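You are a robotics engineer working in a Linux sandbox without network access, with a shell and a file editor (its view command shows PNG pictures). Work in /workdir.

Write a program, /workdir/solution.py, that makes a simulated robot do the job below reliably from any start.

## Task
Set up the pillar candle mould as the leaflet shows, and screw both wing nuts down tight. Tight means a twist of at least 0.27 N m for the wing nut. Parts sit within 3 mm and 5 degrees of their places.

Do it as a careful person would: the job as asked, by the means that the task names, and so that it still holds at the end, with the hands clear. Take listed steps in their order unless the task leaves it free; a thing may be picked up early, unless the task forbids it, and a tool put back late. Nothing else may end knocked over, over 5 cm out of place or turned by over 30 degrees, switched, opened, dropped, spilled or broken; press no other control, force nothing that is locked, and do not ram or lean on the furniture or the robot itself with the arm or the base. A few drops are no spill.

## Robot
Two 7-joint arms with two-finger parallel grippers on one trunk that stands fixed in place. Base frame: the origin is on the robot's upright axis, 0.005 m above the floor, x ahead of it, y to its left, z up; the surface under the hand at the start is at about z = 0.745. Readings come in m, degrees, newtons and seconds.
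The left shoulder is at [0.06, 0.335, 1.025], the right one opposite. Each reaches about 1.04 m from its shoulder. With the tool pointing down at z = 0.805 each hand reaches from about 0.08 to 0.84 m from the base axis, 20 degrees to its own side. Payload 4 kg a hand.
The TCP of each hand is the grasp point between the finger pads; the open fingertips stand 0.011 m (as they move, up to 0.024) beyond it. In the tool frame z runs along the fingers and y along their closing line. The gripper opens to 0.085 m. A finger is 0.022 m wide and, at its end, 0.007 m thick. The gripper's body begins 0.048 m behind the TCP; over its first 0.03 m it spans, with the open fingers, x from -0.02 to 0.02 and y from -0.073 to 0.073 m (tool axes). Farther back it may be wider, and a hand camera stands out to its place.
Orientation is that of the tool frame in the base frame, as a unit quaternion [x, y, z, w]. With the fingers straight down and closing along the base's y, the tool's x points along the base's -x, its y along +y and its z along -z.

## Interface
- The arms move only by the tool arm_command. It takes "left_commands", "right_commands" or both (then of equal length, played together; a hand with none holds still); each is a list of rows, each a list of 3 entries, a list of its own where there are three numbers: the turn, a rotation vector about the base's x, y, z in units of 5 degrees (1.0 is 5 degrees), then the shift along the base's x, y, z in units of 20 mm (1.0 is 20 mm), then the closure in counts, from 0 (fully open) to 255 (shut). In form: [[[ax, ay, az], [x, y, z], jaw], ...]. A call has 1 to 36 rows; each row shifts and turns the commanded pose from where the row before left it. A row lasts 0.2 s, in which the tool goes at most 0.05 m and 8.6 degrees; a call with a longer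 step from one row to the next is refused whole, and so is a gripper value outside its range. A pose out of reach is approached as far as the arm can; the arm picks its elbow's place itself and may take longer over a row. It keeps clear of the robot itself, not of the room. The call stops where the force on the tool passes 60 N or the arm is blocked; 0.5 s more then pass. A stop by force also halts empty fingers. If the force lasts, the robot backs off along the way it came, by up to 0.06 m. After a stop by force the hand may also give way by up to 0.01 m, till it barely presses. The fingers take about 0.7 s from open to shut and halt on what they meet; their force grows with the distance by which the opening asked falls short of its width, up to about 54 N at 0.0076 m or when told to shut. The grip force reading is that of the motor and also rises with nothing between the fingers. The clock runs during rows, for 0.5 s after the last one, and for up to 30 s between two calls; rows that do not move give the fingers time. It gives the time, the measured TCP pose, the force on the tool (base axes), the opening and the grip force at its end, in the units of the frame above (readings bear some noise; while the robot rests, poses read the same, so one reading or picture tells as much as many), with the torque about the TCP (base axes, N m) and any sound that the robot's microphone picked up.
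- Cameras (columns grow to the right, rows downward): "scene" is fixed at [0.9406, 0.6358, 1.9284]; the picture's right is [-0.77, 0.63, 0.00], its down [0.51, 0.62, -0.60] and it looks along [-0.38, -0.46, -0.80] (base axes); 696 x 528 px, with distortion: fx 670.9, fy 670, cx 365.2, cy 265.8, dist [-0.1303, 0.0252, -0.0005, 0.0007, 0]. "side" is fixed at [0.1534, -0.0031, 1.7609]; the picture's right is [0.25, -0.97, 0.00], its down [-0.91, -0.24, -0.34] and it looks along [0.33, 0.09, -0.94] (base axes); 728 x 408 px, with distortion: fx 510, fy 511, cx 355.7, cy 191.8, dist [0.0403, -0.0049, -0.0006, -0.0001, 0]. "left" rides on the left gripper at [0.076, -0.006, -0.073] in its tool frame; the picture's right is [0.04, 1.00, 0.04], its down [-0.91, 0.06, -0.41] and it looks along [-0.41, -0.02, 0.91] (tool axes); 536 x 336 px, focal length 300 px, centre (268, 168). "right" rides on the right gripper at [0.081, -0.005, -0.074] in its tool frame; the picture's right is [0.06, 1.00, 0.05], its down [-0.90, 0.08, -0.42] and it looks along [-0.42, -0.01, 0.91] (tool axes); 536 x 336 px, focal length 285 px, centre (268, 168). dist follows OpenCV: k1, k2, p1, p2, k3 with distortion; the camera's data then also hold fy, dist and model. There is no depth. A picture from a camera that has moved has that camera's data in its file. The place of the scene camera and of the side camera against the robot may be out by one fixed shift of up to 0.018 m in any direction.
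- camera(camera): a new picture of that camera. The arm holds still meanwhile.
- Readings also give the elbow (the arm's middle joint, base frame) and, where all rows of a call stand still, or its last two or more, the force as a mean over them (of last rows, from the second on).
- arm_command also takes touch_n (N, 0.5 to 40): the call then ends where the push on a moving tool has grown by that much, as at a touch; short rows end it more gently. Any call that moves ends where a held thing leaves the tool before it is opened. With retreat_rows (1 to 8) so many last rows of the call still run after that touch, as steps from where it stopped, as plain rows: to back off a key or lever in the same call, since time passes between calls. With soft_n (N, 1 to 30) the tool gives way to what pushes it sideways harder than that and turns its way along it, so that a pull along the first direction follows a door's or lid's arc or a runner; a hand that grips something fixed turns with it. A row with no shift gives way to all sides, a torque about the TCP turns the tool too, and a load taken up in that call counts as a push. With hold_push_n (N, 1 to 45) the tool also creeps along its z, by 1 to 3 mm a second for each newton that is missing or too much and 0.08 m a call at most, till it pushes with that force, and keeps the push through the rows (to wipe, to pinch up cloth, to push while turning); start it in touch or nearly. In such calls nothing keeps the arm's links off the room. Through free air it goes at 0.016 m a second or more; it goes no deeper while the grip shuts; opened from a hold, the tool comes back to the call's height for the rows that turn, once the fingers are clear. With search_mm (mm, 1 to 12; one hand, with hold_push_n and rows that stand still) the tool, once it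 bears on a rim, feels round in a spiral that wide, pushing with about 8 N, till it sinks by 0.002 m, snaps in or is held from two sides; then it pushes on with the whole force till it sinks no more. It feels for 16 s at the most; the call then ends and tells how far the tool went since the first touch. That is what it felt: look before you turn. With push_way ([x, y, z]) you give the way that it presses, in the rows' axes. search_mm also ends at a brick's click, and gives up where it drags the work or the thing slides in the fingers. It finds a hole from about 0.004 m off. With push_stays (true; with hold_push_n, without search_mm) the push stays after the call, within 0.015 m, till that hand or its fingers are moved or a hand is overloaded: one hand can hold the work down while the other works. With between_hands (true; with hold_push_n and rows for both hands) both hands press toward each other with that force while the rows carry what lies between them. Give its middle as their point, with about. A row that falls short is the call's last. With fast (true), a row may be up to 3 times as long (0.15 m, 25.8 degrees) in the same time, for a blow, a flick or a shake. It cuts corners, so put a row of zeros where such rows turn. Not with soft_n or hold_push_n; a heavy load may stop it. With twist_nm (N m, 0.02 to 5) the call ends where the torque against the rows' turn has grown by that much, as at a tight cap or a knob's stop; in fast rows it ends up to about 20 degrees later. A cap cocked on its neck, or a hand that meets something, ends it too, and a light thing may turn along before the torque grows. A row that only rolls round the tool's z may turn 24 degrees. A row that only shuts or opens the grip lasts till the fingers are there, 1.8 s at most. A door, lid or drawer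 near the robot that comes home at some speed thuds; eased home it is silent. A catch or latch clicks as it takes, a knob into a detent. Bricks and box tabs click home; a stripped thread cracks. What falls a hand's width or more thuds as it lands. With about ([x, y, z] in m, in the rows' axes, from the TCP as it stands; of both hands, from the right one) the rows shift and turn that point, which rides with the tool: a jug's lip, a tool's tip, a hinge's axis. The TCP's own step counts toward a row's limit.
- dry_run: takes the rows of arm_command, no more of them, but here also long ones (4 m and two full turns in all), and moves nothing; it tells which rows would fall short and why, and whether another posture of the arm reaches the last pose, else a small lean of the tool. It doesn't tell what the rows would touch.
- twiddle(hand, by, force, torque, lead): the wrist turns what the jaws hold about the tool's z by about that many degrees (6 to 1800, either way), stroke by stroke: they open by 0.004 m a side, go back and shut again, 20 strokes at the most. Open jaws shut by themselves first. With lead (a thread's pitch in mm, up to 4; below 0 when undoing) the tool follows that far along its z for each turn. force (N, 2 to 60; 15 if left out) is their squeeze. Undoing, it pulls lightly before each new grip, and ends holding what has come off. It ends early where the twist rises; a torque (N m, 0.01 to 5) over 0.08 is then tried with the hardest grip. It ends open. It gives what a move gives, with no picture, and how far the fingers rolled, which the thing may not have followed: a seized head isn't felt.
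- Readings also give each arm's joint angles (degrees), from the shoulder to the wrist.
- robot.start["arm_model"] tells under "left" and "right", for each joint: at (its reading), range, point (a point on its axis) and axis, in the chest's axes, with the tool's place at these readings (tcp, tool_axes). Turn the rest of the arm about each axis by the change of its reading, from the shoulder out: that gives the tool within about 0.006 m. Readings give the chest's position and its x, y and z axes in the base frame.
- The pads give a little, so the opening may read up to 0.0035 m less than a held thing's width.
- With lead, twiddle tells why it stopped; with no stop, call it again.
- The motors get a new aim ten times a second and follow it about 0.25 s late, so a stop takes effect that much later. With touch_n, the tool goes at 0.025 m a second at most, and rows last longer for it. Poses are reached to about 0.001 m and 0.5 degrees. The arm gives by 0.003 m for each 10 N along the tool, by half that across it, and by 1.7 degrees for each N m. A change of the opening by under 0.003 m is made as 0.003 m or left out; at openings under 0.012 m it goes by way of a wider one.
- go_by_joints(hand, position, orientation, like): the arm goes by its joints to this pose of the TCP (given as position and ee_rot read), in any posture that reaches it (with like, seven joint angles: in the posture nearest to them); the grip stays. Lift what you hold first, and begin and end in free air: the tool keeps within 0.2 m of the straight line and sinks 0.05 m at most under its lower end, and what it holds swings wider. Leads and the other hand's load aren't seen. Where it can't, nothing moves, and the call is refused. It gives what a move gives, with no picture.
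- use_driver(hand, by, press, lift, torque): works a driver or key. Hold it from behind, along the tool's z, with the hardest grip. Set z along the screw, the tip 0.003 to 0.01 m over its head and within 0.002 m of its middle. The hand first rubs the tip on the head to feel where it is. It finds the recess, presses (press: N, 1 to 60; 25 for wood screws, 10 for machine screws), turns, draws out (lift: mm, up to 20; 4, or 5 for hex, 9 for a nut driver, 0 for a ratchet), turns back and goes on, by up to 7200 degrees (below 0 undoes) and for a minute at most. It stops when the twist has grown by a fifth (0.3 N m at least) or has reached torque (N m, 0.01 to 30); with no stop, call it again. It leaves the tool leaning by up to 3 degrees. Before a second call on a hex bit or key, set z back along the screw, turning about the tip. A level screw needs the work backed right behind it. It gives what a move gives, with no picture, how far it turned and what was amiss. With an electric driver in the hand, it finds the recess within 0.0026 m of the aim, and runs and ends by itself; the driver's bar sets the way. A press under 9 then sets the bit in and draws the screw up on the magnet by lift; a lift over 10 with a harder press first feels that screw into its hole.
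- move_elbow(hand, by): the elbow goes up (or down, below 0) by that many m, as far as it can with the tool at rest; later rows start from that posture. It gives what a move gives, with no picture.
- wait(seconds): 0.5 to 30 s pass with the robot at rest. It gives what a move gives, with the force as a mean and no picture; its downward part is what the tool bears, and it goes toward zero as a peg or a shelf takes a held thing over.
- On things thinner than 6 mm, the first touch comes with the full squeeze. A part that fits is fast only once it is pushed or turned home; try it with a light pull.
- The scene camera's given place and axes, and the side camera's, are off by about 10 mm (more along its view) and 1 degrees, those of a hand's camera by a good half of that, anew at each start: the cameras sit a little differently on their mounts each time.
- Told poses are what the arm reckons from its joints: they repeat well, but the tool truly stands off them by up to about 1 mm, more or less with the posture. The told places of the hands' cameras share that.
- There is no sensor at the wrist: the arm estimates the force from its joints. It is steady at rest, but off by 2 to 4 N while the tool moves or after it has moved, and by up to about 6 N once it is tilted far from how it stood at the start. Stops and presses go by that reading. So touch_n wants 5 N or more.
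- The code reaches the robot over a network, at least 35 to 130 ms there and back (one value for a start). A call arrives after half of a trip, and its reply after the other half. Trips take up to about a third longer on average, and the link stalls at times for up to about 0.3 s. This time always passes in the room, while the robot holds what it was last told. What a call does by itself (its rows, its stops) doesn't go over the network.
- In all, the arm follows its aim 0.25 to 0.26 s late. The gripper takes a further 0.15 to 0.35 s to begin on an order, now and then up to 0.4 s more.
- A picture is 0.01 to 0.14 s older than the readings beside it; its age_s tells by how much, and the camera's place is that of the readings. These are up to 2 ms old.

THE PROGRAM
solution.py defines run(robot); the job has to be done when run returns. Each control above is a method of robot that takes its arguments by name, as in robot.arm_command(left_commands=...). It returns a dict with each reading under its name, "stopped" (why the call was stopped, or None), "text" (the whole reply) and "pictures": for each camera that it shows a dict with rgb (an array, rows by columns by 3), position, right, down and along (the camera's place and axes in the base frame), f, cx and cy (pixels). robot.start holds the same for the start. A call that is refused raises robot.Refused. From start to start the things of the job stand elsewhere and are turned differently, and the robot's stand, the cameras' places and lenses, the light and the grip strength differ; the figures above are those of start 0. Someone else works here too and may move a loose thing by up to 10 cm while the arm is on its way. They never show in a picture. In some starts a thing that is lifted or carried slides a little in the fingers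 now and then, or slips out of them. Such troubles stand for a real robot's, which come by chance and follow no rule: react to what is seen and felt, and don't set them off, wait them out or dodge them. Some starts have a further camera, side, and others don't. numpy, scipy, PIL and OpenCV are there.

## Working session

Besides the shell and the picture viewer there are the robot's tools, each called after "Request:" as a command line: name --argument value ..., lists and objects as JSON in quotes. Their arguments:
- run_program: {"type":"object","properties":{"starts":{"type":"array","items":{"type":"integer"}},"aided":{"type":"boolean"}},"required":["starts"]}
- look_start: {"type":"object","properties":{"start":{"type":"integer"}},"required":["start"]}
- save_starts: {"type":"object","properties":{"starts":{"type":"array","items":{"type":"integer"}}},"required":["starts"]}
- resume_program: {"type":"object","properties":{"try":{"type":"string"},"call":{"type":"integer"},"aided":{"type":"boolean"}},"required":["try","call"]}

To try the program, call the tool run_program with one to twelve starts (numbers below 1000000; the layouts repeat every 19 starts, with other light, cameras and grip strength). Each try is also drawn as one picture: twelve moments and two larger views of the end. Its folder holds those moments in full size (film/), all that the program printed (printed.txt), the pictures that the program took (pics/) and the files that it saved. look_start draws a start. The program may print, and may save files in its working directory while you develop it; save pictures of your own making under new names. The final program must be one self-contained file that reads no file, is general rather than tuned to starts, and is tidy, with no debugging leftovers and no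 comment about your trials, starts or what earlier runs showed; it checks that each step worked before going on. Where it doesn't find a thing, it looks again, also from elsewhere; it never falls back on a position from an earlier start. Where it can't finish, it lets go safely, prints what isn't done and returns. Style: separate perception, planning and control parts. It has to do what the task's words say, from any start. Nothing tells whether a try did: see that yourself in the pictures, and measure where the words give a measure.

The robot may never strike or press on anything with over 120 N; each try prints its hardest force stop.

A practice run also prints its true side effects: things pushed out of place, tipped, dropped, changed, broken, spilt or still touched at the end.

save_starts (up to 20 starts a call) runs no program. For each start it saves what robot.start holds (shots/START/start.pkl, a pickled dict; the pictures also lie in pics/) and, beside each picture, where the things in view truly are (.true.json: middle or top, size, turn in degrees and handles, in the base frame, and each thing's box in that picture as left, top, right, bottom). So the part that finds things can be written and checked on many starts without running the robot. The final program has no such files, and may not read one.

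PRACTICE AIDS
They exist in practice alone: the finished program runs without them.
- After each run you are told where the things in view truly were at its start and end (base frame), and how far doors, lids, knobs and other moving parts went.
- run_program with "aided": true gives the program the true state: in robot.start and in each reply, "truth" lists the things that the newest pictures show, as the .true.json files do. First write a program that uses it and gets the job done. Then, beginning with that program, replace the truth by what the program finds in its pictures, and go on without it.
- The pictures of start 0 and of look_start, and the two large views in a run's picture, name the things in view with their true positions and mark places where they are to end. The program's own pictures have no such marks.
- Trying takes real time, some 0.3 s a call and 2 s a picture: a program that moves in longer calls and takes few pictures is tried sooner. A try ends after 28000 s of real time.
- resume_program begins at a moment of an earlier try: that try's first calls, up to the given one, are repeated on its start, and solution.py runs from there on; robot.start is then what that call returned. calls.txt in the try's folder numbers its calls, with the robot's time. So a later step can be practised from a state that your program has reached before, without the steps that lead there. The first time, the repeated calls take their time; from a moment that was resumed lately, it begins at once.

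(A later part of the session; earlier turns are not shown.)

```bash
cd /workdir; sed -n 1226p solution.py; cat dev/src/a_*.py dev/src/b_*.py dev/src/c_*.py
```

```text
        """Until a nut holds them, counts mounted parts as loose again if they ought to show in their seats but don't."""
"""Sets up the pillar candle mould: wick pin, two halves, clamp band, top bar, and two wing nuts screwed tight.

Perception fits models of the parts to the edges in the hand cameras' pictures. Planning chooses views, grasps
and clear ways, with stops on the table where a part has to be turned over. Control moves the arms and feels for
contact. The job goes through the parts in the leaflet's order and looks at each in its seat before it goes on.
"""

import contextlib
import copy
import heapq
import itertools
from dataclasses import dataclass
from functools import cached_property, lru_cache

import cv2
import numpy as np
from scipy import ndimage
from scipy.spatial import ConvexHull
from scipy.spatial.transform import Rotation

cv2.setNumThreads(1)

MM = 1e-3
X, Y, Z = np.eye(3)


class Trouble(Exception):
    """A step did not work out."""


# ======================================================================
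# Geometry: poses are 4 x 4 matrices, lengths metres, angles degrees
# ======================================================================

def unit(v):
    return v / (np.linalg.norm(v, axis=-1, keepdims=True) + 1e-12)


def pose_of(axes=np.eye(3), origin=(0, 0, 0)):
    pose = np.eye(4)
    pose[:3, :3], pose[:3, 3] = axes, origin
    return pose


def shift(by):
    return pose_of(origin=by)


def turn(axis, degrees):
    return pose_of(cv2.Rodrigues(np.asarray(axis, float) * np.radians(degrees))[0])


def at_height(pose, height):
    return shift(Z * (height - pose[2, 3])) @ pose


def inverse(pose):
    return pose_of(pose[:3, :3].T, -pose[:3, :3].T @ pose[:3, 3])


def apply(pose, points):
    return points @ pose[:3, :3].T + pose[:3, 3]


def nudge(twist):
    """The pose for three shifts and a rotation vector in radians."""
    return pose_of(cv2.Rodrigues(np.asarray(twist[3:], float))[0], twist[:3])


def twist_of(pose):
    return np.r_[pose[:3, 3], Rotation.from_matrix(pose[:3, :3]).as_rotvec()]


def apart(a, b):
    """Distance and angle between two poses."""
    twist = twist_of(inverse(a) @ b)
    return np.linalg.norm(twist[:3]), np.degrees(np.linalg.norm(twist[3:]))


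def angle_between(u, v):
    return np.degrees(np.arccos(np.clip(unit(u) @ unit(v), -1, 1)))


def tilt_of(pose):
    return angle_between(pose[:3, 2], Z)


def swing(u, v):
    """The shortest turn that takes direction u to direction v."""
    axis = np.cross(u, v)
    if np.linalg.norm(axis) < 1e-9:
        axis = np.cross(u, Y if abs(unit(u)[1]) < 0.9 else X)
    return turn(unit(axis), angle_between(u, v))


def about(point, rotation):
    return shift(point) @ rotation @ shift(-point)


def heading(degrees):
    return np.array([np.cos(np.radians(degrees)), np.sin(np.radians(degrees)), 0])


class Shape:
    """A union of convex solids, with the edges that show in a picture. Built in millimetres."""

    def __init__(self, step):
        self.step = step
        self.planes, self.starts, self.corners = np.zeros((0, 4)), [], []
        self.skin, self.bounds, self.middle, self.radius = np.zeros((0, 3)), np.zeros((2, 3)), np.zeros(3), 0.0
        self.points, self.tangents = np.zeros((0, 3)), np.zeros((0, 3))
        self.rods = np.zeros((0, 5))

    def _along(self, a, b, ends):
        count = max(1, int(np.ceil(np.linalg.norm(b - a) / self.step - 0.01)))
        at = np.linspace(0, 1, count + 1) if ends else (np.arange(count) + 0.5) / count
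        return a + at[:, None] * (b - a)

    def _measured(self):
        self.bounds = np.array([self.skin.min(axis=0), self.skin.max(axis=0)])
        self.middle = self.bounds.mean(axis=0)
        self.radius = np.linalg.norm(self.skin - self.middle, axis=1).max()
        return self

    def solid(self, low, high):
        """The convex solid between two matching rings of corners."""
        planes = ConvexHull(np.r_[low, high]).equations
        planes = planes[np.unique(planes.round(4) + 0.0, axis=0, return_index=True)[1]]
        self.starts.append(len(self.planes))
        self.corners.append(np.r_[low, high] * MM)
        self.planes = np.r_[self.planes, planes * [1, 1, 1, MM]]
        for first, second in ((low, np.roll(low, 1, 0)), (high, np.roll(high, 1, 0)), (low, high)):
            self.skin = np.vstack([self.skin] + [self._along(a, b, True)[1:] * MM for a, b in zip(first, second)])
        return self._measured()

    def lines(self, starts, ends):
        for a, b in zip(np.asarray(starts, float), np.asarray(ends, float)):
            points = self._along(a, b, False)
            self.points = np.r_[self.points, points * MM]
            self.tangents = np.r_[self.tangents, np.tile(unit(b - a), (len(points), 1))]
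        return self

    def loop(self, corners):
        return self.lines(corners, np.roll(corners, 1, 0))

    def prism(self, low, high):
        return self.solid(low, high).loop(low).loop(high).lines(low, high)

    def circle(self, x, radius, z):
        points = ring(radius, 0, max(10, int(2 * np.pi * radius / self.step)))
        self.tangents = np.r_[self.tangents, unit(np.cross(Z, points))]
        self.points = np.r_[self.points, (points + [x, 0, z]) * MM]
        return self

    def rod(self, x, radii, heights):
        """An upright cylinder or cone, whose outline depends on the view."""
        low, high = np.c_[[x, x], [0, 0], heights, radii].astype(float)
        places = self._along(low, high, False) * MM
        slope = (radii[1] - radii[0]) / (heights[1] - heights[0])
        self.rods = np.r_[self.rods, np.c_[places, np.full(len(places), slope)]]
        return self.solid(*(ring(r, z, 12) + X * x for r, z in zip(radii, heights)))

    def scaled(self, factor):
        other = copy.copy(self)
        other.planes, other.rods = self.planes * [1, 1, 1, factor], self.rods * ([factor] * 4 + [1])
        other.corners = [corners * factor for corners in self.corners]
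        other.skin, other.points = self.skin * factor, self.points * factor
        return other._measured()

    def moved(self, pose):
        """The shape after a shift and a turn about the upright."""
        other = copy.copy(self)
        other.planes = self.planes @ inverse(pose)
        other.rods = np.c_[apply(pose, self.rods[:, :3]), self.rods[:, 3:]]
        other.corners = [apply(pose, corners) for corners in self.corners]
        other.skin, other.points = apply(pose, self.skin), apply(pose, self.points)
        other.tangents = self.tangents @ pose[:3, :3].T
        return other._measured()

    @property
    def heart(self):
        """The point about which the sharp edges gather."""
        return self.points.mean(axis=0)

    def distance(self, points, cap):
        """The least distance of the points from the shape, at most cap; below 0 inside it."""
        near = points[((points > self.bounds[0] - cap) & (points < self.bounds[1] + cap)).all(axis=1)]
        if not len(near):
            return cap
        heights = near @ self.planes[:, :3].T + self.planes[:, 3]
        return min(cap, np.maximum.reduceat(heights, self.starts, axis=1).min())

    def hides(self, eye, points, grown):
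        """Which points the shape, grown by so much, hides from the eye."""
        rays, middle = points - eye, self.middle - eye
        hidden = (rays @ middle) ** 2 > (rays * rays).sum(axis=1) * (middle @ middle - (self.radius + abs(grown)) ** 2)
        if hidden.any():
            rates = rays[hidden] @ self.planes[:, :3].T + 1e-12
            meets = (grown - self.planes[:, 3] - self.planes[:, :3] @ eye) / rates
            enters = np.maximum.reduceat(np.where(rates < 0, meets, 0), self.starts, axis=1)
            leaves = np.minimum.reduceat(np.where(rates > 0, meets, 1), self.starts, axis=1)
            hidden[hidden] = (enters < leaves).any(axis=1)
        return hidden

    def edges_from(self, eye):
        """Points and directions of the edges that show from the eye."""
        points, tangents = [self.points], [self.tangents]
        axis, radius, slope = self.rods[:, :3], self.rods[:, 3:4], self.rods[:, 4:]
        level = (eye - axis) * [1, 1, 0]
        cos = (radius + slope * (eye[2] - axis[:, 2:])) / (np.linalg.norm(level, axis=1, keepdims=True) + 1e-9)
        shown = abs(cos[:, 0]) < 0.95
        for sign in (-1, 1):
            out = unit(level) * cos + sign * np.cross(Z, unit(level)) * np.sqrt(np.clip(1 - cos ** 2, 0, 1))
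            points.append((axis + radius * out)[shown])
            tangents.append(unit(Z + slope * out)[shown])
        points, tangents = np.vstack(points), np.vstack(tangents)
        shown = ~self.hides(eye, points, -0.08 * MM)
        return points[shown], tangents[shown]

    def sketch_from(self, eye):
        """A few of the edge points that show from about this side."""
        return sketch(self, tuple(np.round(unit(eye - self.middle) * 7)))


@lru_cache(maxsize=4000)
def sketch(shape, side):
    points, tangents = shape.edges_from(shape.middle + unit(np.array(side)) * (0.2 + 2 * shape.radius))
    few = np.unique(np.linspace(0, len(points) - 1, 60).astype(int))
    return points[few], tangents[few]


def ring(radius, z, count, start=0.0):
    return np.array([heading(start + 360 * i / count) * radius + Z * z for i in range(count)])


def oblong(xs, ys, z):
    """The corners of a level rectangle; a single number stands for a span about 0."""
    (x0, x1), (y0, y1) = ((-v / 2, v / 2) if np.isscalar(v) else v for v in (xs, ys))
    return np.array([[x0, y0, z], [x1, y0, z], [x1, y1, z], [x0, y1, z]], float)


def block(xs, ys, zs):
    return oblong(xs, ys, zs[0]), oblong(xs, ys, zs[1])


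# ======================================================================
# Models: the kit, the gripper and the furniture, in millimetres
# ======================================================================

POST_X, STUD_TOP, THREAD_TOP, BAR_TOP, PITCH, BOARD = 62.0, 131.0, 129.0, 122.0, 1.25, 11.5


def base_shape():
    shape = Shape(3).prism(*block(170, 96, (0, 12))).circle(0, 22.2, 12)
    shape.loop(oblong(80.6, 74.6, 20)).loop(oblong(80.6, 74.6, 12))
    shape.loop(oblong(60.6, 54.6, 20)).loop(oblong(57, 51, 12))
    for side in (-1, 1):
        x = side * POST_X
        shape.solid(*block((side * 28.3, side * 40.3), 74.6, (12, 20)))
        shape.solid(*block(80.6, (side * 25.3, side * 37.3), (12, 20)))
        shape.solid(ring(10, 12, 8) + X * x, ring(10, 17, 8) + X * x)
        shape.rod(x, (7.5, 7.5), (17, 112)).circle(x, 7.5, 112)
        shape.rod(x, (3.95, 3.95), (112, STUD_TOP - 1)).circle(x, 3, STUD_TOP)
    return shape


def pin_shape():
    shape = Shape(2).rod(0, (21.1, 21.1), (0, 3)).circle(0, 21.1, 3)
    return shape.rod(0, (2, 2), (3, 113.5)).rod(0, (2, 0.7), (113.5, 118))


def half_shape():
    def rim(x, y, z):
        return np.array([[0, -y, z], [x, -y, z], [x, y, z], [0, y, z]], float)

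    shape = Shape(3).solid(*block((18, 22), 50, (0, 96.4))).solid(*block((18, 28), 50, (0, 44.8)))
    arc = np.array([heading(angle) * 18 for angle in np.linspace(-90, 90, 11)])
    for a, b in zip(arc, arc[1:]):
        wall = np.array([a, [20.7, a[1], 0], [20.7, b[1], 0], b])
        shape.solid(wall, wall + Z * 99.8)
    for line in (rim(20.7, 23.7, 99.8), rim(22, 25, 96.4), rim(28, 25, 0), arc, arc + Z * 99.8):
        shape.lines(line[:-1], line[1:])
    for side in (-1, 1):
        y, lip = side * 25, side * 18
        shape.solid(*block((0, 22), (lip, y), (0, 96.4))).solid(*block((0, 20.7), (lip, side * 23.7), (96, 99.8)))
        shape.lines([[0, y, 0], [0, lip, 0], [22, y, 44.8], [28, y, 0]],
                    [[0, y, 96.4], [0, lip, 99.8], [22, y, 96.4], [28, y, 44.8]])
    return shape.loop(oblong((22, 28), 50, 44.8))


def band_shape():
    shape = Shape(3).lines(*block(51.2, 57.2, (0, 22)))
    for side, z in ((-1, 0), (1, 22)):
        shape.solid(*block((side * 22.6, side * 25.6), 57.2, (0, 22)))
        shape.solid(*block(51.2, (side * 25.6, side * 28.6), (0, 22)))
        shape.loop(oblong(51.2, 57.2, z)).loop(oblong(45.2, 51.2, z))
    return shape


def bar_shape():
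    shape = Shape(3).prism(*block(152, 20, (0, 10))).circle(0, 3.9, 10)
    return shape.circle(POST_X, 5.7, 10).circle(-POST_X, 5.7, 10)


def nut_shape():
    shape = Shape(1.4).rod(0, (8.5, 7), (0, 11))
    shape.circle(0, 8.5, 0).circle(0, 5, 0).circle(0, 7, 11).circle(0, 4.2, 11)
    wing = np.array([[6.7, 0, 12], [11.1, 0, 20], [16, 0, 21.9], [19.5, 0, 19.1], [19.5, 0, 13.2],
                     [13, 0, 4], [7.9, 0, 2.5]])
    for side in (-1, 1):
        shape.prism(wing * [side, 1, 1] - Y * 1.7, wing * [side, 1, 1] + Y * 1.7)
    return shape


def fingertip(width):
    """How far the fingertips stand beyond the TCP at this opening, both in metres."""
    return np.sqrt(0.05715 ** 2 - (width / 2 - 0.005) ** 2) - 0.0321


def pad_outline(width_mm, y):
    tip = fingertip(width_mm * MM) / MM
    return np.array([[-11, y, tip - 37.5], [-11, y, tip - 3.2], [-8.3, y, tip],
                     [8.3, y, tip], [11, y, tip - 3.2], [11, y, tip - 37.5]])


@lru_cache(maxsize=None)
def fingers_shape(width_mm):
    """Both fingers with their linkage; only the pads have edges to be seen."""
    shape, inner, tip = Shape(3), width_mm / 2, fingertip(width_mm * MM) / MM
    for side in (-1, 1):
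        face, back = (pad_outline(width_mm, side * (inner + depth)) for depth in (0.2, 6.9))
        shape.lines(face[:-1], face[1:]).lines(back[3:5], back[4:]).lines(face[3::2], back[3::2])
        shape.solid(*block(22, (face[0, 1], back[0, 1]), (tip - 37.5, tip)))
        levels = [oblong(x, (side * y0, side * y1), z) for x, y0, y1, z in (
            (20, inner + 6, inner + 12, tip - 4), (22, inner + 6, inner + 17, tip - 36),
            (28, inner + 2, inner + 31, tip - 36), (40, inner + 2, inner + 33, tip - 44), (40, 5, 72, -78))]
        for low, high in ((0, 1), (2, 3), (3, 4)):
            shape.solid(levels[low], levels[high])
    return shape


def fingers(width):
    return fingers_shape(round(width / MM * 4) / 4)


def palm_shape():
    """The gripper's body and the wrist, with the cameras on them."""
    shape = Shape(8).solid(*block(40, 40, (-78, -48))).solid(oblong(64, 80, -62), oblong(76, 90, -100))
    shape.solid(ring(42, -100, 10), ring(42, -135, 10)).solid(ring(48, -135, 10), ring(48, -250, 10))
    shape.solid(ring(48, -250, 10), ring(60, -360, 10))
    shape.solid(*block((58, 106), 54, (-118, -70))).solid(*block((-55, 70), 40, (-125, -80)))
    return shape.solid(*block((30, 94), 92, (-168, -138)))


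def leaflet_shape():
    """A sheet that leans back on its stand; the origin is the middle of its lower edge, x points behind it."""
    side = np.array([[0, 0, 0], [123, 0, 265], [193, 0, 0]], float)
    left, right = side + Y * 210, side - Y * 210
    return Shape(8).solid(left, right).loop(np.array([left[0], left[1], right[1], right[0]]))


def sticks_shape(length, width):
    """The two sticks that keep the bar off a wooden board of this size."""
    shape = Shape(3)
    for side in (-width, width):
        shape.prism(*block((0.18 * length, 0.394 * length), (0.136 * side, 0.168 * side), (BOARD, BOARD + 8)))
    return shape


PALM = palm_shape()


@dataclass
class Hold:
    """Two opposite faces to grip: the point between them, the closing line and their distance (mm).

    The fingertips reach past the point by one of the depths, best first, and stand aside by one of the offsets.
    """
    point: tuple
    closing: np.ndarray
    width: float
    depths: tuple
    offsets: tuple = ()
    cost: float = 0.0


@dataclass(eq=False)
class Kind:
    """One kind of part.

    lies are the attitudes in which it rests and seats its places on the base; entry leads from a seat to
    just outside it. Let go with a tilt of up to slack degrees about its x, it still falls upright.
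    """
    name: str
    scale: float
    shape: Shape
    lies: list
    holds: list
    seats: list
    entry: np.ndarray
    symmetries: list
    squeeze: float = 1.0
    slack: float = 0.0
    screwed: bool = False

    def resting(self, attitude):
        """The pose in this attitude with the middle over the origin and the lowest point on its level."""
        middle, skin = apply(attitude, self.shape.middle), apply(attitude, self.shape.skin)
        return shift(-np.r_[middle[:2], skin[:, 2].min()]) @ attitude

    def levelled(self, pose):
        """Of the like poses the one with z, and then y, most upward; it is set upright if it nearly is."""
        pose = min((pose @ same for same in self.symmetries),
                   key=lambda other: (round(tilt_of(other)), other[2, 1] < -0.3))
        upright = about(apply(pose, self.shape.middle), swing(pose[:3, 2], Z)) @ pose
        return upright if np.linalg.norm(apply(upright - pose, self.shape.skin), axis=1).max() < 2 * MM else pose

    def sits(self, offset):
        """Whether a part with this pose against its seat is properly in it; a nut may be anywhere on its thread."""
        way = apply(offset, self.shape.middle) - self.shape.middle
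        if self.screwed:
            return np.linalg.norm(way * [1, 1, 0.25]) < 2.5 * MM and tilt_of(offset) < 4
        return np.linalg.norm(way) < 2.5 * MM and apart(offset, np.eye(4))[1] < 4

    def body(self, pose, *doubt):
        return Body(self.name, self.shape, Belief(pose, *doubt))


def make_kit(scale):
    """The kinds of parts by name, in the order of the leaflet."""
    def kind(name, shape, lies, holds, seats, entry, turns, **traits):
        shape, mm = shape.scaled(scale), scale * MM
        seats = [turn(Z, yaw) @ shift([x * mm, 0, z * mm]) for x, z, yaw in seats]
        symmetries = [np.eye(4)] + [about(shape.middle * Z, rotation) for rotation in turns]
        return name, Kind(name, scale, shape, [np.eye(4)] + lies, holds, seats, entry * mm, symmetries, **traits)

    any_side = [turn(axis, 180) for axis in (X, Y, Z)]
    pin_holds = [Hold((0, 0, z), heading(way), 4, (14, 7, 3), cost=cost)
                 for z, cost in ((92, 0), (65, 2), (40, 3)) for way in range(0, 180, 30)]
    half_holds = [Hold((14, 0, 80), Y, 50, (14, 8, 2), (2.5,)), Hold((14, 0, 50), Y, 50, (8, 2), cost=2),
                  Hold((14, 0, 20), Y, 50, (14,), cost=3),
                  *(Hold((11, y, 75), X, 22, (12, 6), cost=4) for y in (-21.5, 21.5))]
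    band_holds = [Hold((0, 0, 11), Y, 57.2, (2, -2), (8,)), Hold((0, 0, 11), X, 51.2, (2, -2), (8,), cost=0.5),
                  *(Hold((0, y, 11), Y, 3, (2, -2), cost=6) for y in (-27.1, 27.1))]
    bar_holds = [*(Hold((x, 0, 5), Y, 20, (3.8, 2), cost=abs(x) / 12) for x in (0, 12, -12, 24, -24, 37, -37)),
                 Hold((0, 0, 5), Z, 10, (3, 0, -4), cost=3)]
    nut_holds = [Hold((0, 0, 16), X, 39, (10, 3.5, 2.7, 2, 1.3), (4, 6.5, 8)),
                 *(Hold((0, 0, 16), heading(roll), 38.6, abs(roll) / 3 + np.array([2, 1, 0]), (7,), cost=3)
                   for roll in (-15, -8, 8, 15))]
    half_lies = [turn(Y, -90), turn(Y, 93), turn(X, 90), turn(X, -90), turn(X, 180), turn(Y, 24)]
    nut_lies = [turn(X, tilt) @ turn(Z, roll)
                for tilt, roll in ((114, 0), (96, 0), (138, 0), (180, 0), (88, 20), (88, -20))]
    return dict([
        kind("pin", pin_shape(), [turn(X, 100), turn(X, 18)], pin_holds, [(0, 8, 0)], Z * 19,
             [turn(Z, yaw) for yaw in range(30, 360, 30)]),
        kind("half", half_shape(), half_lies, half_holds, [(0.35, 12, 0), (0.35, 12, 180)], Z * 15 + X * 3.5, []),
        kind("band", band_shape(), [turn(X, 90), turn(Y, 90)], band_holds, [(0, 56.8, 0)], Z * 62, any_side,
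             squeeze=5 * MM),
        kind("bar", bar_shape(), [turn(X, 90), turn(Y, 35), turn(Y, 50)], bar_holds, [(0, 112, 0)], Z * 26, any_side,
             slack=50),
        kind("nut", nut_shape(), nut_lies, nut_holds, [(POST_X, THREAD_TOP, 0), (POST_X, THREAD_TOP, 180)], Z * 9,
             [turn(Z, 180)], slack=26, screwed=True)])
```

```bash
cd /workdir; cat dev/src/d1_*.py dev/src/d2_*.py
```

```text
# ======================================================================
# Perception: shapes are fitted to the edges in the hand cameras' pictures
# ======================================================================

HALO = {"fingers": 0.7, "board": -1.5, "sticks": -0.5}


class Belief:
    """A pose that pictures may correct, with the doubt about it (mm, degrees) in the axes that it is given in."""

    def __init__(self, pose, place=50.0, angle=50.0):
        self.renew(pose, place, angle)

    def renew(self, pose, place, angle):
        self.pose = self.prior = pose
        self.place, self.angle = place, angle

    def doubt(self):
        return np.r_[np.broadcast_to(self.place, 3) * MM, np.radians(np.broadcast_to(self.angle, 3))]

    def drift(self):
        return np.r_[self.pose[:3, 3] - self.prior[:3, 3], twist_of(self.pose @ inverse(self.prior))[3:]]

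    def correct(self, twist):
        self.pose = about(self.pose[:3, 3], nudge(twist)) @ self.pose


@dataclass(eq=False)
class Body:
    """A thing at rest in the base frame or, while it is held, in the tool frame."""
    kind: str
    shape: Shape
    belief: Belief
    held: bool = False

    @property
    def pose(self):
        return self.belief.pose

    @property
    def middle(self):
        return apply(self.pose, self.shape.middle)

    def at(self, pose, *doubt, held=False):
        return Body(self.kind, self.shape, Belief(pose, *doubt), held)


def touches(shape, pose, bodies, margin):
    """Whether the shape at this pose comes nearer than the margin to one of the bodies."""
    for body in bodies:
        local = inverse(body.pose) @ pose
        middle = apply(local, shape.middle)
        if np.linalg.norm(middle - np.clip(middle, *body.shape.bounds)) > shape.radius + margin:
            continue
        if (body.shape.distance(apply(local, shape.skin), margin) < margin
                or shape.distance(apply(inverse(local), body.shape.skin), margin) < margin):
            return True
    return False


def camera_pose(picture):
    axes = Rotation.from_matrix(np.c_[picture["right"], picture["down"], picture["along"]]).as_matrix()
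    return pose_of(axes, picture["position"])


class View:
    """A picture of a hand's camera. The mount is the camera's pose on the tool, the stance the tool's."""

    def __init__(self, picture, mount, width):
        self.rgb, self.mount = picture["rgb"], mount
        self.focal, self.centre = picture["f"], np.array([picture["cx"], picture["cy"]]) - 0.5
        self.stance = Belief(camera_pose(picture) @ inverse(mount.prior), 0.4, 0.06)
        self.fingers = Body("fingers", fingers(width), Belief(np.eye(4)), held=True)
        rows, columns = np.indices(self.rgb.shape[:2])
        rise = np.linalg.inv(self.lens)[2]
        self.downward = columns * rise[0] + rows * rise[1] + rise[2] < -0.1

    @property
    def pose(self):
        return self.stance.pose @ self.mount.pose

    @property
    def lens(self):
        """From a ray in the base frame's axes to its pixel, in homogeneous form."""
        return np.r_[np.c_[np.eye(2) * self.focal, self.centre], [Z]] @ self.pose[:3, :3].T

    def pose_of(self, body):
        return self.stance.pose @ body.pose if body.held else body.pose

    def project(self, points):
        local = apply(inverse(self.pose), points)
        depth = np.maximum(local[..., 2], 1e-3)
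        return local[..., :2] / depth[..., None] * self.focal + self.centre, depth

    def frames(self, pixels, margin=3):
        return ((pixels > margin) & (pixels < np.array(self.rgb.shape[1::-1]) - 1 - margin)).all(axis=-1)

    def shows(self, points, others):
        """Which points are in the picture and not behind the other bodies."""
        shown = self.frames(self.project(points)[0])
        for other in others:
            local = inverse(self.pose_of(other))
            shown[shown] = ~other.shape.hides(apply(local, self.pose[:3, 3]), apply(local, points[shown]),
                                              HALO.get(other.kind, 0.3) * MM)
        return shown

    def silhouette(self, bodies, grown=0):
        """Which pixels the bodies cover."""
        mask = np.zeros(self.rgb.shape[:2], np.uint8)
        for body in bodies:
            for corners in body.shape.corners:
                pixels, depth = self.project(apply(self.pose_of(body), corners))
                if depth.min() > 0.01:
                    cv2.fillConvexPoly(mask, cv2.convexHull(np.round(pixels).astype(np.int32)), 1)
        return cv2.dilate(mask, disc(grown)) > 0

    def outline(self, body, others=()):
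        """The body's edge points that show: places, pixels and the edges' normals in the picture."""
        pose = self.pose_of(body)
        points, tangents = body.shape.edges_from(apply(inverse(pose), self.pose[:3, 3]))
        points, tangents = apply(pose, points), tangents @ pose[:3, :3].T
        pixels, depth = self.project(points)
        along = self.project(points + tangents * 1e-4)[0] - pixels
        shown = np.linalg.norm(along, axis=1) * depth / self.focal > 0.3e-4
        shown &= self.shows(points, [other for other in (*others, self.fingers) if other is not body])
        return points[shown], pixels[shown], unit(along[shown]) @ np.array([[0, 1], [-1, 0]])

    def find_edges(self, pixels, normals, reach):
        """For each pixel the way along its normal to the likeliest edge, and that edge's clarity (0 to 1)."""
        if not len(pixels):
            return np.zeros(0), np.zeros(0)
        steps = np.arange(-reach - 1.5, reach + 1.6, 0.5)
        places = pixels[:, None] + steps[:, None] * normals[:, None]
        sideways = (normals @ np.array([[0, 1.5], [-1.5, 0]]))[:, None]
        profile = sum(sample(smoothed(self), places + k * sideways) for k in (-1, 0, 1)) / 3
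        slope = np.linalg.norm(profile[:, 4:] - profile[:, :-4], axis=2)
        before, here, after = slope[:, :-2], slope[:, 1:-1], slope[:, 2:]
        offsets = steps[3:-3] + 0.25 * (after - before) / np.maximum(2 * here - before - after, 1e-6)
        floor = 4 + 0.06 * profile.mean(axis=(1, 2))[:, None]
        clarity = np.where((here >= before) & (here > after), np.clip(1 - floor / (here + 1e-6), 0, 1), 0)
        merit = clarity * here ** 0.3 * np.exp(-1.5 * (steps[3:-3] / reach) ** 2)
        best = np.arange(len(pixels)), merit.argmax(axis=1)
        return np.where(clarity[best] > 0, offsets[best], 0), clarity[best]


@lru_cache(maxsize=12)
def smoothed(view):
    return cv2.GaussianBlur(view.rgb.astype(np.float32), (0, 0), 0.6)


def sample(image, pixels):
    return cv2.remap(image, pixels.astype(np.float32), None, cv2.INTER_LINEAR, borderMode=cv2.BORDER_REPLICATE)


@lru_cache(maxsize=10)
def edge_maps(view):
    """For each of eight directions, how near each pixel is to a clear edge with that normal."""
    image = smoothed(view)
    gx, gy = (cv2.Sobel(image, -1, dx, 1 - dx, scale=1 / 8) for dx in (1, 0))
    cos, sin = (cv2.GaussianBlur(term.sum(axis=2), (0, 0), 0.7) for term in (gx * gx - gy * gy, 2 * gx * gy))
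    strength, angle = np.sqrt((gx * gx + gy * gy).sum(axis=2)), np.arctan2(sin, cos) / 2
    pixels, normals = np.indices(angle.shape)[::-1].transpose(1, 2, 0), np.dstack([np.cos(angle), np.sin(angle)])
    crest = (strength >= sample(strength, pixels + normals)) & (strength >= sample(strength, pixels - normals))
    clarity = crest * np.clip(1.3 - 1.3 * (2.5 + 0.03 * image.mean(axis=2)) / (strength + 1e-6), 0, 1)
    maps = np.zeros((8, *angle.shape), np.float32)
    for i in range(8):
        own = clarity * np.clip(1.6 - abs((angle * 8 / np.pi - i + 4) % 8 - 4), 0, 1)
        maps[i, 1:-1, 1:-1] = np.max([share * cv2.dilate(own, disc(radius))
                                      for radius, share in enumerate((1, 0.85, 0.5, 0.2))], axis=0)[1:-1, 1:-1]
    return maps - 0.6 * maps.mean(axis=0)


def disc(radius):
    return cv2.getStructuringElement(cv2.MORPH_ELLIPSE, (2 * int(radius) + 1,) * 2)


def lattice(reach, step):
    """The points of a square grid about the origin."""
    line = np.arange(-(reach // step), reach // step + 1) * step
    return np.stack(np.meshgrid(line, line), axis=-1).reshape(-1, 2)


def edge_support(view, columns, rows, normals):
    """The evidence that edges with these normals pass through the pixels, summed along the last axis."""
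    maps = edge_maps(view)
    _, height, width = maps.shape
    layers = np.round(np.arctan2(normals[:, 1], normals[:, 0]) * 8 / np.pi).astype(np.int32) % 8
    columns, rows = (np.clip(at + 0.5, 0, size - 1).astype(np.int32) for at, size in ((columns, width), (rows, height)))
    return maps.take((layers * height + rows) * width + columns).sum(axis=-1)


def match_edges(view, pixels, normals, reach):
    """As View.find_edges; beyond a reach of 8 pixels the outline is first slid as a whole."""
    if reach <= 8 or len(pixels) < 10:
        return view.find_edges(pixels, normals, min(reach, 8))
    slides, few = lattice(reach, 2), slice(None, None, len(pixels) // 150 + 1)
    support = edge_support(view, *(pixels[few].T[:, None] + slides.T[..., None]), normals[few])
    support = ndimage.gaussian_filter(support.reshape(int(np.sqrt(len(slides))), -1), 0.8).ravel()
    slide = slides[(support * (1 - 0.15 * (slides ** 2).sum(axis=1) / reach ** 2)).argmax()]
    miss, clarity = view.find_edges(pixels + slide, normals, 6)
    return miss + normals @ slide, clarity


def fit(sightings, free, others=(), reaches=(8, 5, 3, 2, 2), sized=None):
    """Moves the free beliefs until the bodies' edges lie on those in the pictures.

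    sightings are pairs of a view and a body. The body given as sized may also grow or
    shrink; the factor by which it did is returned.
    """
    column = {belief: slice(6 * i, 6 * i + 6) for i, belief in enumerate(free)}
    count, growth = 6 * len(free) + 1, 1.0
    for reach in reaches:
        rows, misses, weights = [], [], []
        for view, body in sightings:
            points, pixels, normals = view.outline(body, others)
            miss, clarity = match_edges(view, pixels, normals, reach)
            depth = view.project(points)[1]
            pull = np.c_[normals * view.focal, -((pixels - view.centre) * normals).sum(axis=1)]
            pull = pull / depth[:, None] @ view.pose[:3, :3].T
            links = [(view.mount, view.pose, -1), (body.belief, view.pose_of(body), 1)]
            if not body.held:
                links.append((view.stance, view.stance.pose, -1))
            row = np.zeros((len(points), count))
            for belief, pose, sign in links:
                if belief in column:
                    axes = pose[:3, :3] @ belief.pose[:3, :3].T
                    row[:, column[belief]] = sign * np.c_[pull @ axes, np.cross(points - pose[:3, 3], pull) @ axes]
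            if body is sized:
                row[:, -1] = ((points - body.pose[:3, 3]) * pull).sum(axis=1)
            rows.append(row)
            misses.append(miss)
            weights.append(clarity * min(1.0, 120 / (len(points) + 1)))
        rows, misses, weights = np.vstack(rows), np.concatenate(misses), np.concatenate(weights)
        stiffness = np.concatenate([belief.doubt() for belief in free] + [[0.05]]) ** -2
        drift = np.concatenate([belief.drift() for belief in free] + [[0]])
        change = np.zeros(count)
        for spread in np.geomspace(reach, max(0.5, reach / 5), 5):
            trust = weights / (1 + ((misses - rows @ change) / spread) ** 2) ** 1.5
            change = np.linalg.solve((rows.T * trust) @ rows + np.diag(stiffness),
                                     (rows.T * trust) @ misses - stiffness * drift)
        for belief in free:
            belief.correct(change[column[belief]])
        if sized:
            sized.shape = sized.shape.scaled(1 + change[-1])
            growth *= 1 + change[-1]
    return growth


def agreement(views, body, others=()):
    """The share of the body's visible edges that the pictures bear out; those in a rare direction weigh more."""
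    found = total = 0.0
    for view in views:
        _, pixels, normals = view.outline(body, others)
        miss, clarity = view.find_edges(pixels, normals, 3)
        spread = normals.T @ normals / (len(miss) + 1) + 0.03 * np.eye(2)
        weights = (normals @ np.linalg.inv(spread) * normals).sum(axis=1) / 1.9
        found += weights @ (np.minimum(1, 2 * clarity) * np.exp(-0.5 * miss ** 2))
        total += weights.sum()
    return found / (total + 10)


class Plan:
    """A grid over the table, as seen from above."""

    STEP, CORNER, SIZE = 0.002, np.array([0.15, -0.9]), (430, 900)

    @classmethod
    def places(cls, cells):
        return cls.CORNER + np.asarray(cells) * cls.STEP

    @classmethod
    def at(cls, layer, places):
        cells = np.round((np.asarray(places)[..., :2] - cls.CORNER) / cls.STEP).astype(int)
        cells = np.clip(cells, 0, np.array(cls.SIZE) - 1)
        return layer[cells[..., 0], cells[..., 1]]

    @classmethod
    def homography(cls, view, height):
        """From a cell's column and row, on the level at this height, to the view's pixels."""
        return view.lens @ np.c_[Y * cls.STEP, X * cls.STEP, np.r_[cls.CORNER, height] - view.pose[:3, 3]]

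    @classmethod
    def laid_flat(cls, view, mask, height):
        """A picture's mask as it falls on the level at this height."""
        return cv2.warpPerspective((mask & view.downward).astype(np.uint8), cls.homography(view, height),
                                   cls.SIZE[::-1], flags=cv2.WARP_INVERSE_MAP | cv2.INTER_LINEAR) > 0

    @classmethod
    def around(cls, place, radius):
        return np.linalg.norm(cls.places(np.indices(cls.SIZE).transpose(1, 2, 0)) - place[:2], axis=2) < radius

    @classmethod
    def footprint(cls, bodies):
        mask = np.zeros(cls.SIZE, np.uint8)
        for body in bodies:
            cells = (apply(body.pose, np.vstack(body.shape.corners))[:, :2] - cls.CORNER) / cls.STEP
            cv2.fillConvexPoly(mask, cv2.convexHull(np.round(cells[:, ::-1]).astype(np.int32)), 1)
        return mask > 0


@lru_cache(maxsize=8)
def tints(view):
    """For each pixel the logarithms of red over green, of blue over green, and of green."""
    red, green, blue = np.log(cv2.GaussianBlur(smoothed(view), (0, 0), 0.8) + 6).transpose(2, 0, 1)
    return np.dstack([red - green, blue - green, green])


@lru_cache(maxsize=8)
def materials(view):
    """Masks by colour. The table is the greenest of the common tints; the rest is told against it."""
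    red, blue, green = tints(view).transpose(2, 0, 1)
    clear = ~view.silhouette([view.fingers], 12)
    lit = clear & (green > np.log(60))
    counts = np.histogram2d(red[lit], blue[lit], 121, [[-0.605, 0.605]] * 2)[0]
    counts = ndimage.gaussian_filter(counts, 1.5)
    common = np.argwhere((counts == ndimage.maximum_filter(counts, 7)) & (counts >= 0.25 * counts.max())) / 100 - 0.6
    tint = common[(common @ [1, 0.5]).argmin()]
    warmth, blueness = red - tint[0], blue - tint[1]
    table = clear & (np.hypot(warmth, blueness) < 0.07)
    light, other = green - np.median(green[table]), clear & ~table
    return {"table": table & (light > -0.5),
            "blue": other & (blueness - warmth > 0.13) & (blueness > 0.13),
            "dark": other & (light < -0.2) & (warmth > 0.07) & (warmth > blueness) & (blueness > -0.06),
            "wood": other & (light > -0.25) & (warmth > 0.12) & (warmth - blueness > 0.17)}


def largest_patch(mask, radius):
    """The largest patch of the mask once all that is narrower than twice the radius is gone."""
    labels, count = ndimage.label(cv2.morphologyEx(mask.astype(np.uint8), cv2.MORPH_OPEN, disc(radius / Plan.STEP)))
    return labels == (np.bincount(labels.ravel())[1:].argmax() + 1 if count else -1)


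def seen_as(material, views, height):
    return np.any([Plan.laid_flat(view, materials(view)[material], height) for view in views], axis=0)


def rectangle_of(patch):
    """Middle, sides and yaw of the rectangle on which most of the patch's rim lies."""
    def profiles(yaw):
        local = (rim - middle) @ turn(Z, yaw)[:2, :2]
        return np.array([ndimage.gaussian_filter1d(np.histogram(along, 500, (-0.25, 0.25))[0] * 1.0, 1.5)
                         for along in local.T])

    rim = Plan.places(np.argwhere(patch & ~ndimage.binary_erosion(patch)))
    middle = rim.mean(axis=0)
    yaw = max(np.arange(-45, 45, 0.25), key=lambda angle: (profiles(angle) ** 2).sum())
    ends = (profiles(yaw).reshape(2, 2, 250).argmax(axis=2) + [-250, 1]) * MM
    return middle + turn(Z, yaw)[:2, :2] @ ends.mean(axis=1), np.ptp(ends, axis=1), yaw


def find_board(material, views, height, covered):
    patch = largest_patch(ndimage.binary_fill_holes(seen_as(material, views, height + BOARD * MM) & covered), 0.02)
    if patch.sum() * Plan.STEP ** 2 < 0.02:
        return None
    middle, sides, yaw = rectangle_of(patch)
    shape = Shape(6).prism(*block(*sides / MM, (0, BOARD)))
    return Body("board", shape, Belief(shift([*middle, height]) @ turn(Z, yaw)))


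def barrier(kind, xs, ys, zs):
    """A plain block in the base frame, given in metres."""
    return Body(kind, Shape(1e4).solid(*block(*np.array([xs, ys, zs]) / MM)), Belief(np.eye(4)))


class Table:
    """The table's top as a mask of the plan, with the two boards on it."""

    def __init__(self, views, height):
        bare = seen_as("table", views, height)
        cells = np.argwhere(largest_patch(bare, 0.004))[:, ::-1].astype(np.int32)
        if not len(cells):
            raise Trouble("the table is not to be seen")
        self.height, self.top = height, cv2.fillConvexPoly(np.zeros(Plan.SIZE, np.uint8), cv2.convexHull(cells), 1) > 0
        self.dark, self.wood = (find_board(material, views, height, self.top & ~bare) for material in ("dark", "wood"))
        self.boards = [board for board in (self.dark, self.wood) if board]
        self.slab = barrier("table", (-1, 2), (-2, 2), (0, height))
        self.raised, self.from_edge = Plan.footprint(self.boards), ndimage.distance_transform_edt(self.top) * Plan.STEP
        self.bare = cv2.morphologyEx(bare.astype(np.uint8), cv2.MORPH_CLOSE, disc(4)) > 0
        self.left_end = Plan.places(np.median([np.flatnonzero(row)[-1] for row in self.top[:300] if row.any()]))[1]

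    def ground(self, place):
        return self.height + BOARD * MM * Plan.at(self.raised, place)

    def seen_in(self, view):
        """The pixels that show the top or what stands before it."""
        return view.downward & (cv2.warpPerspective(self.top.astype(np.uint8), Plan.homography(view, self.height),
                                                    view.rgb.shape[1::-1]) > 0)
```

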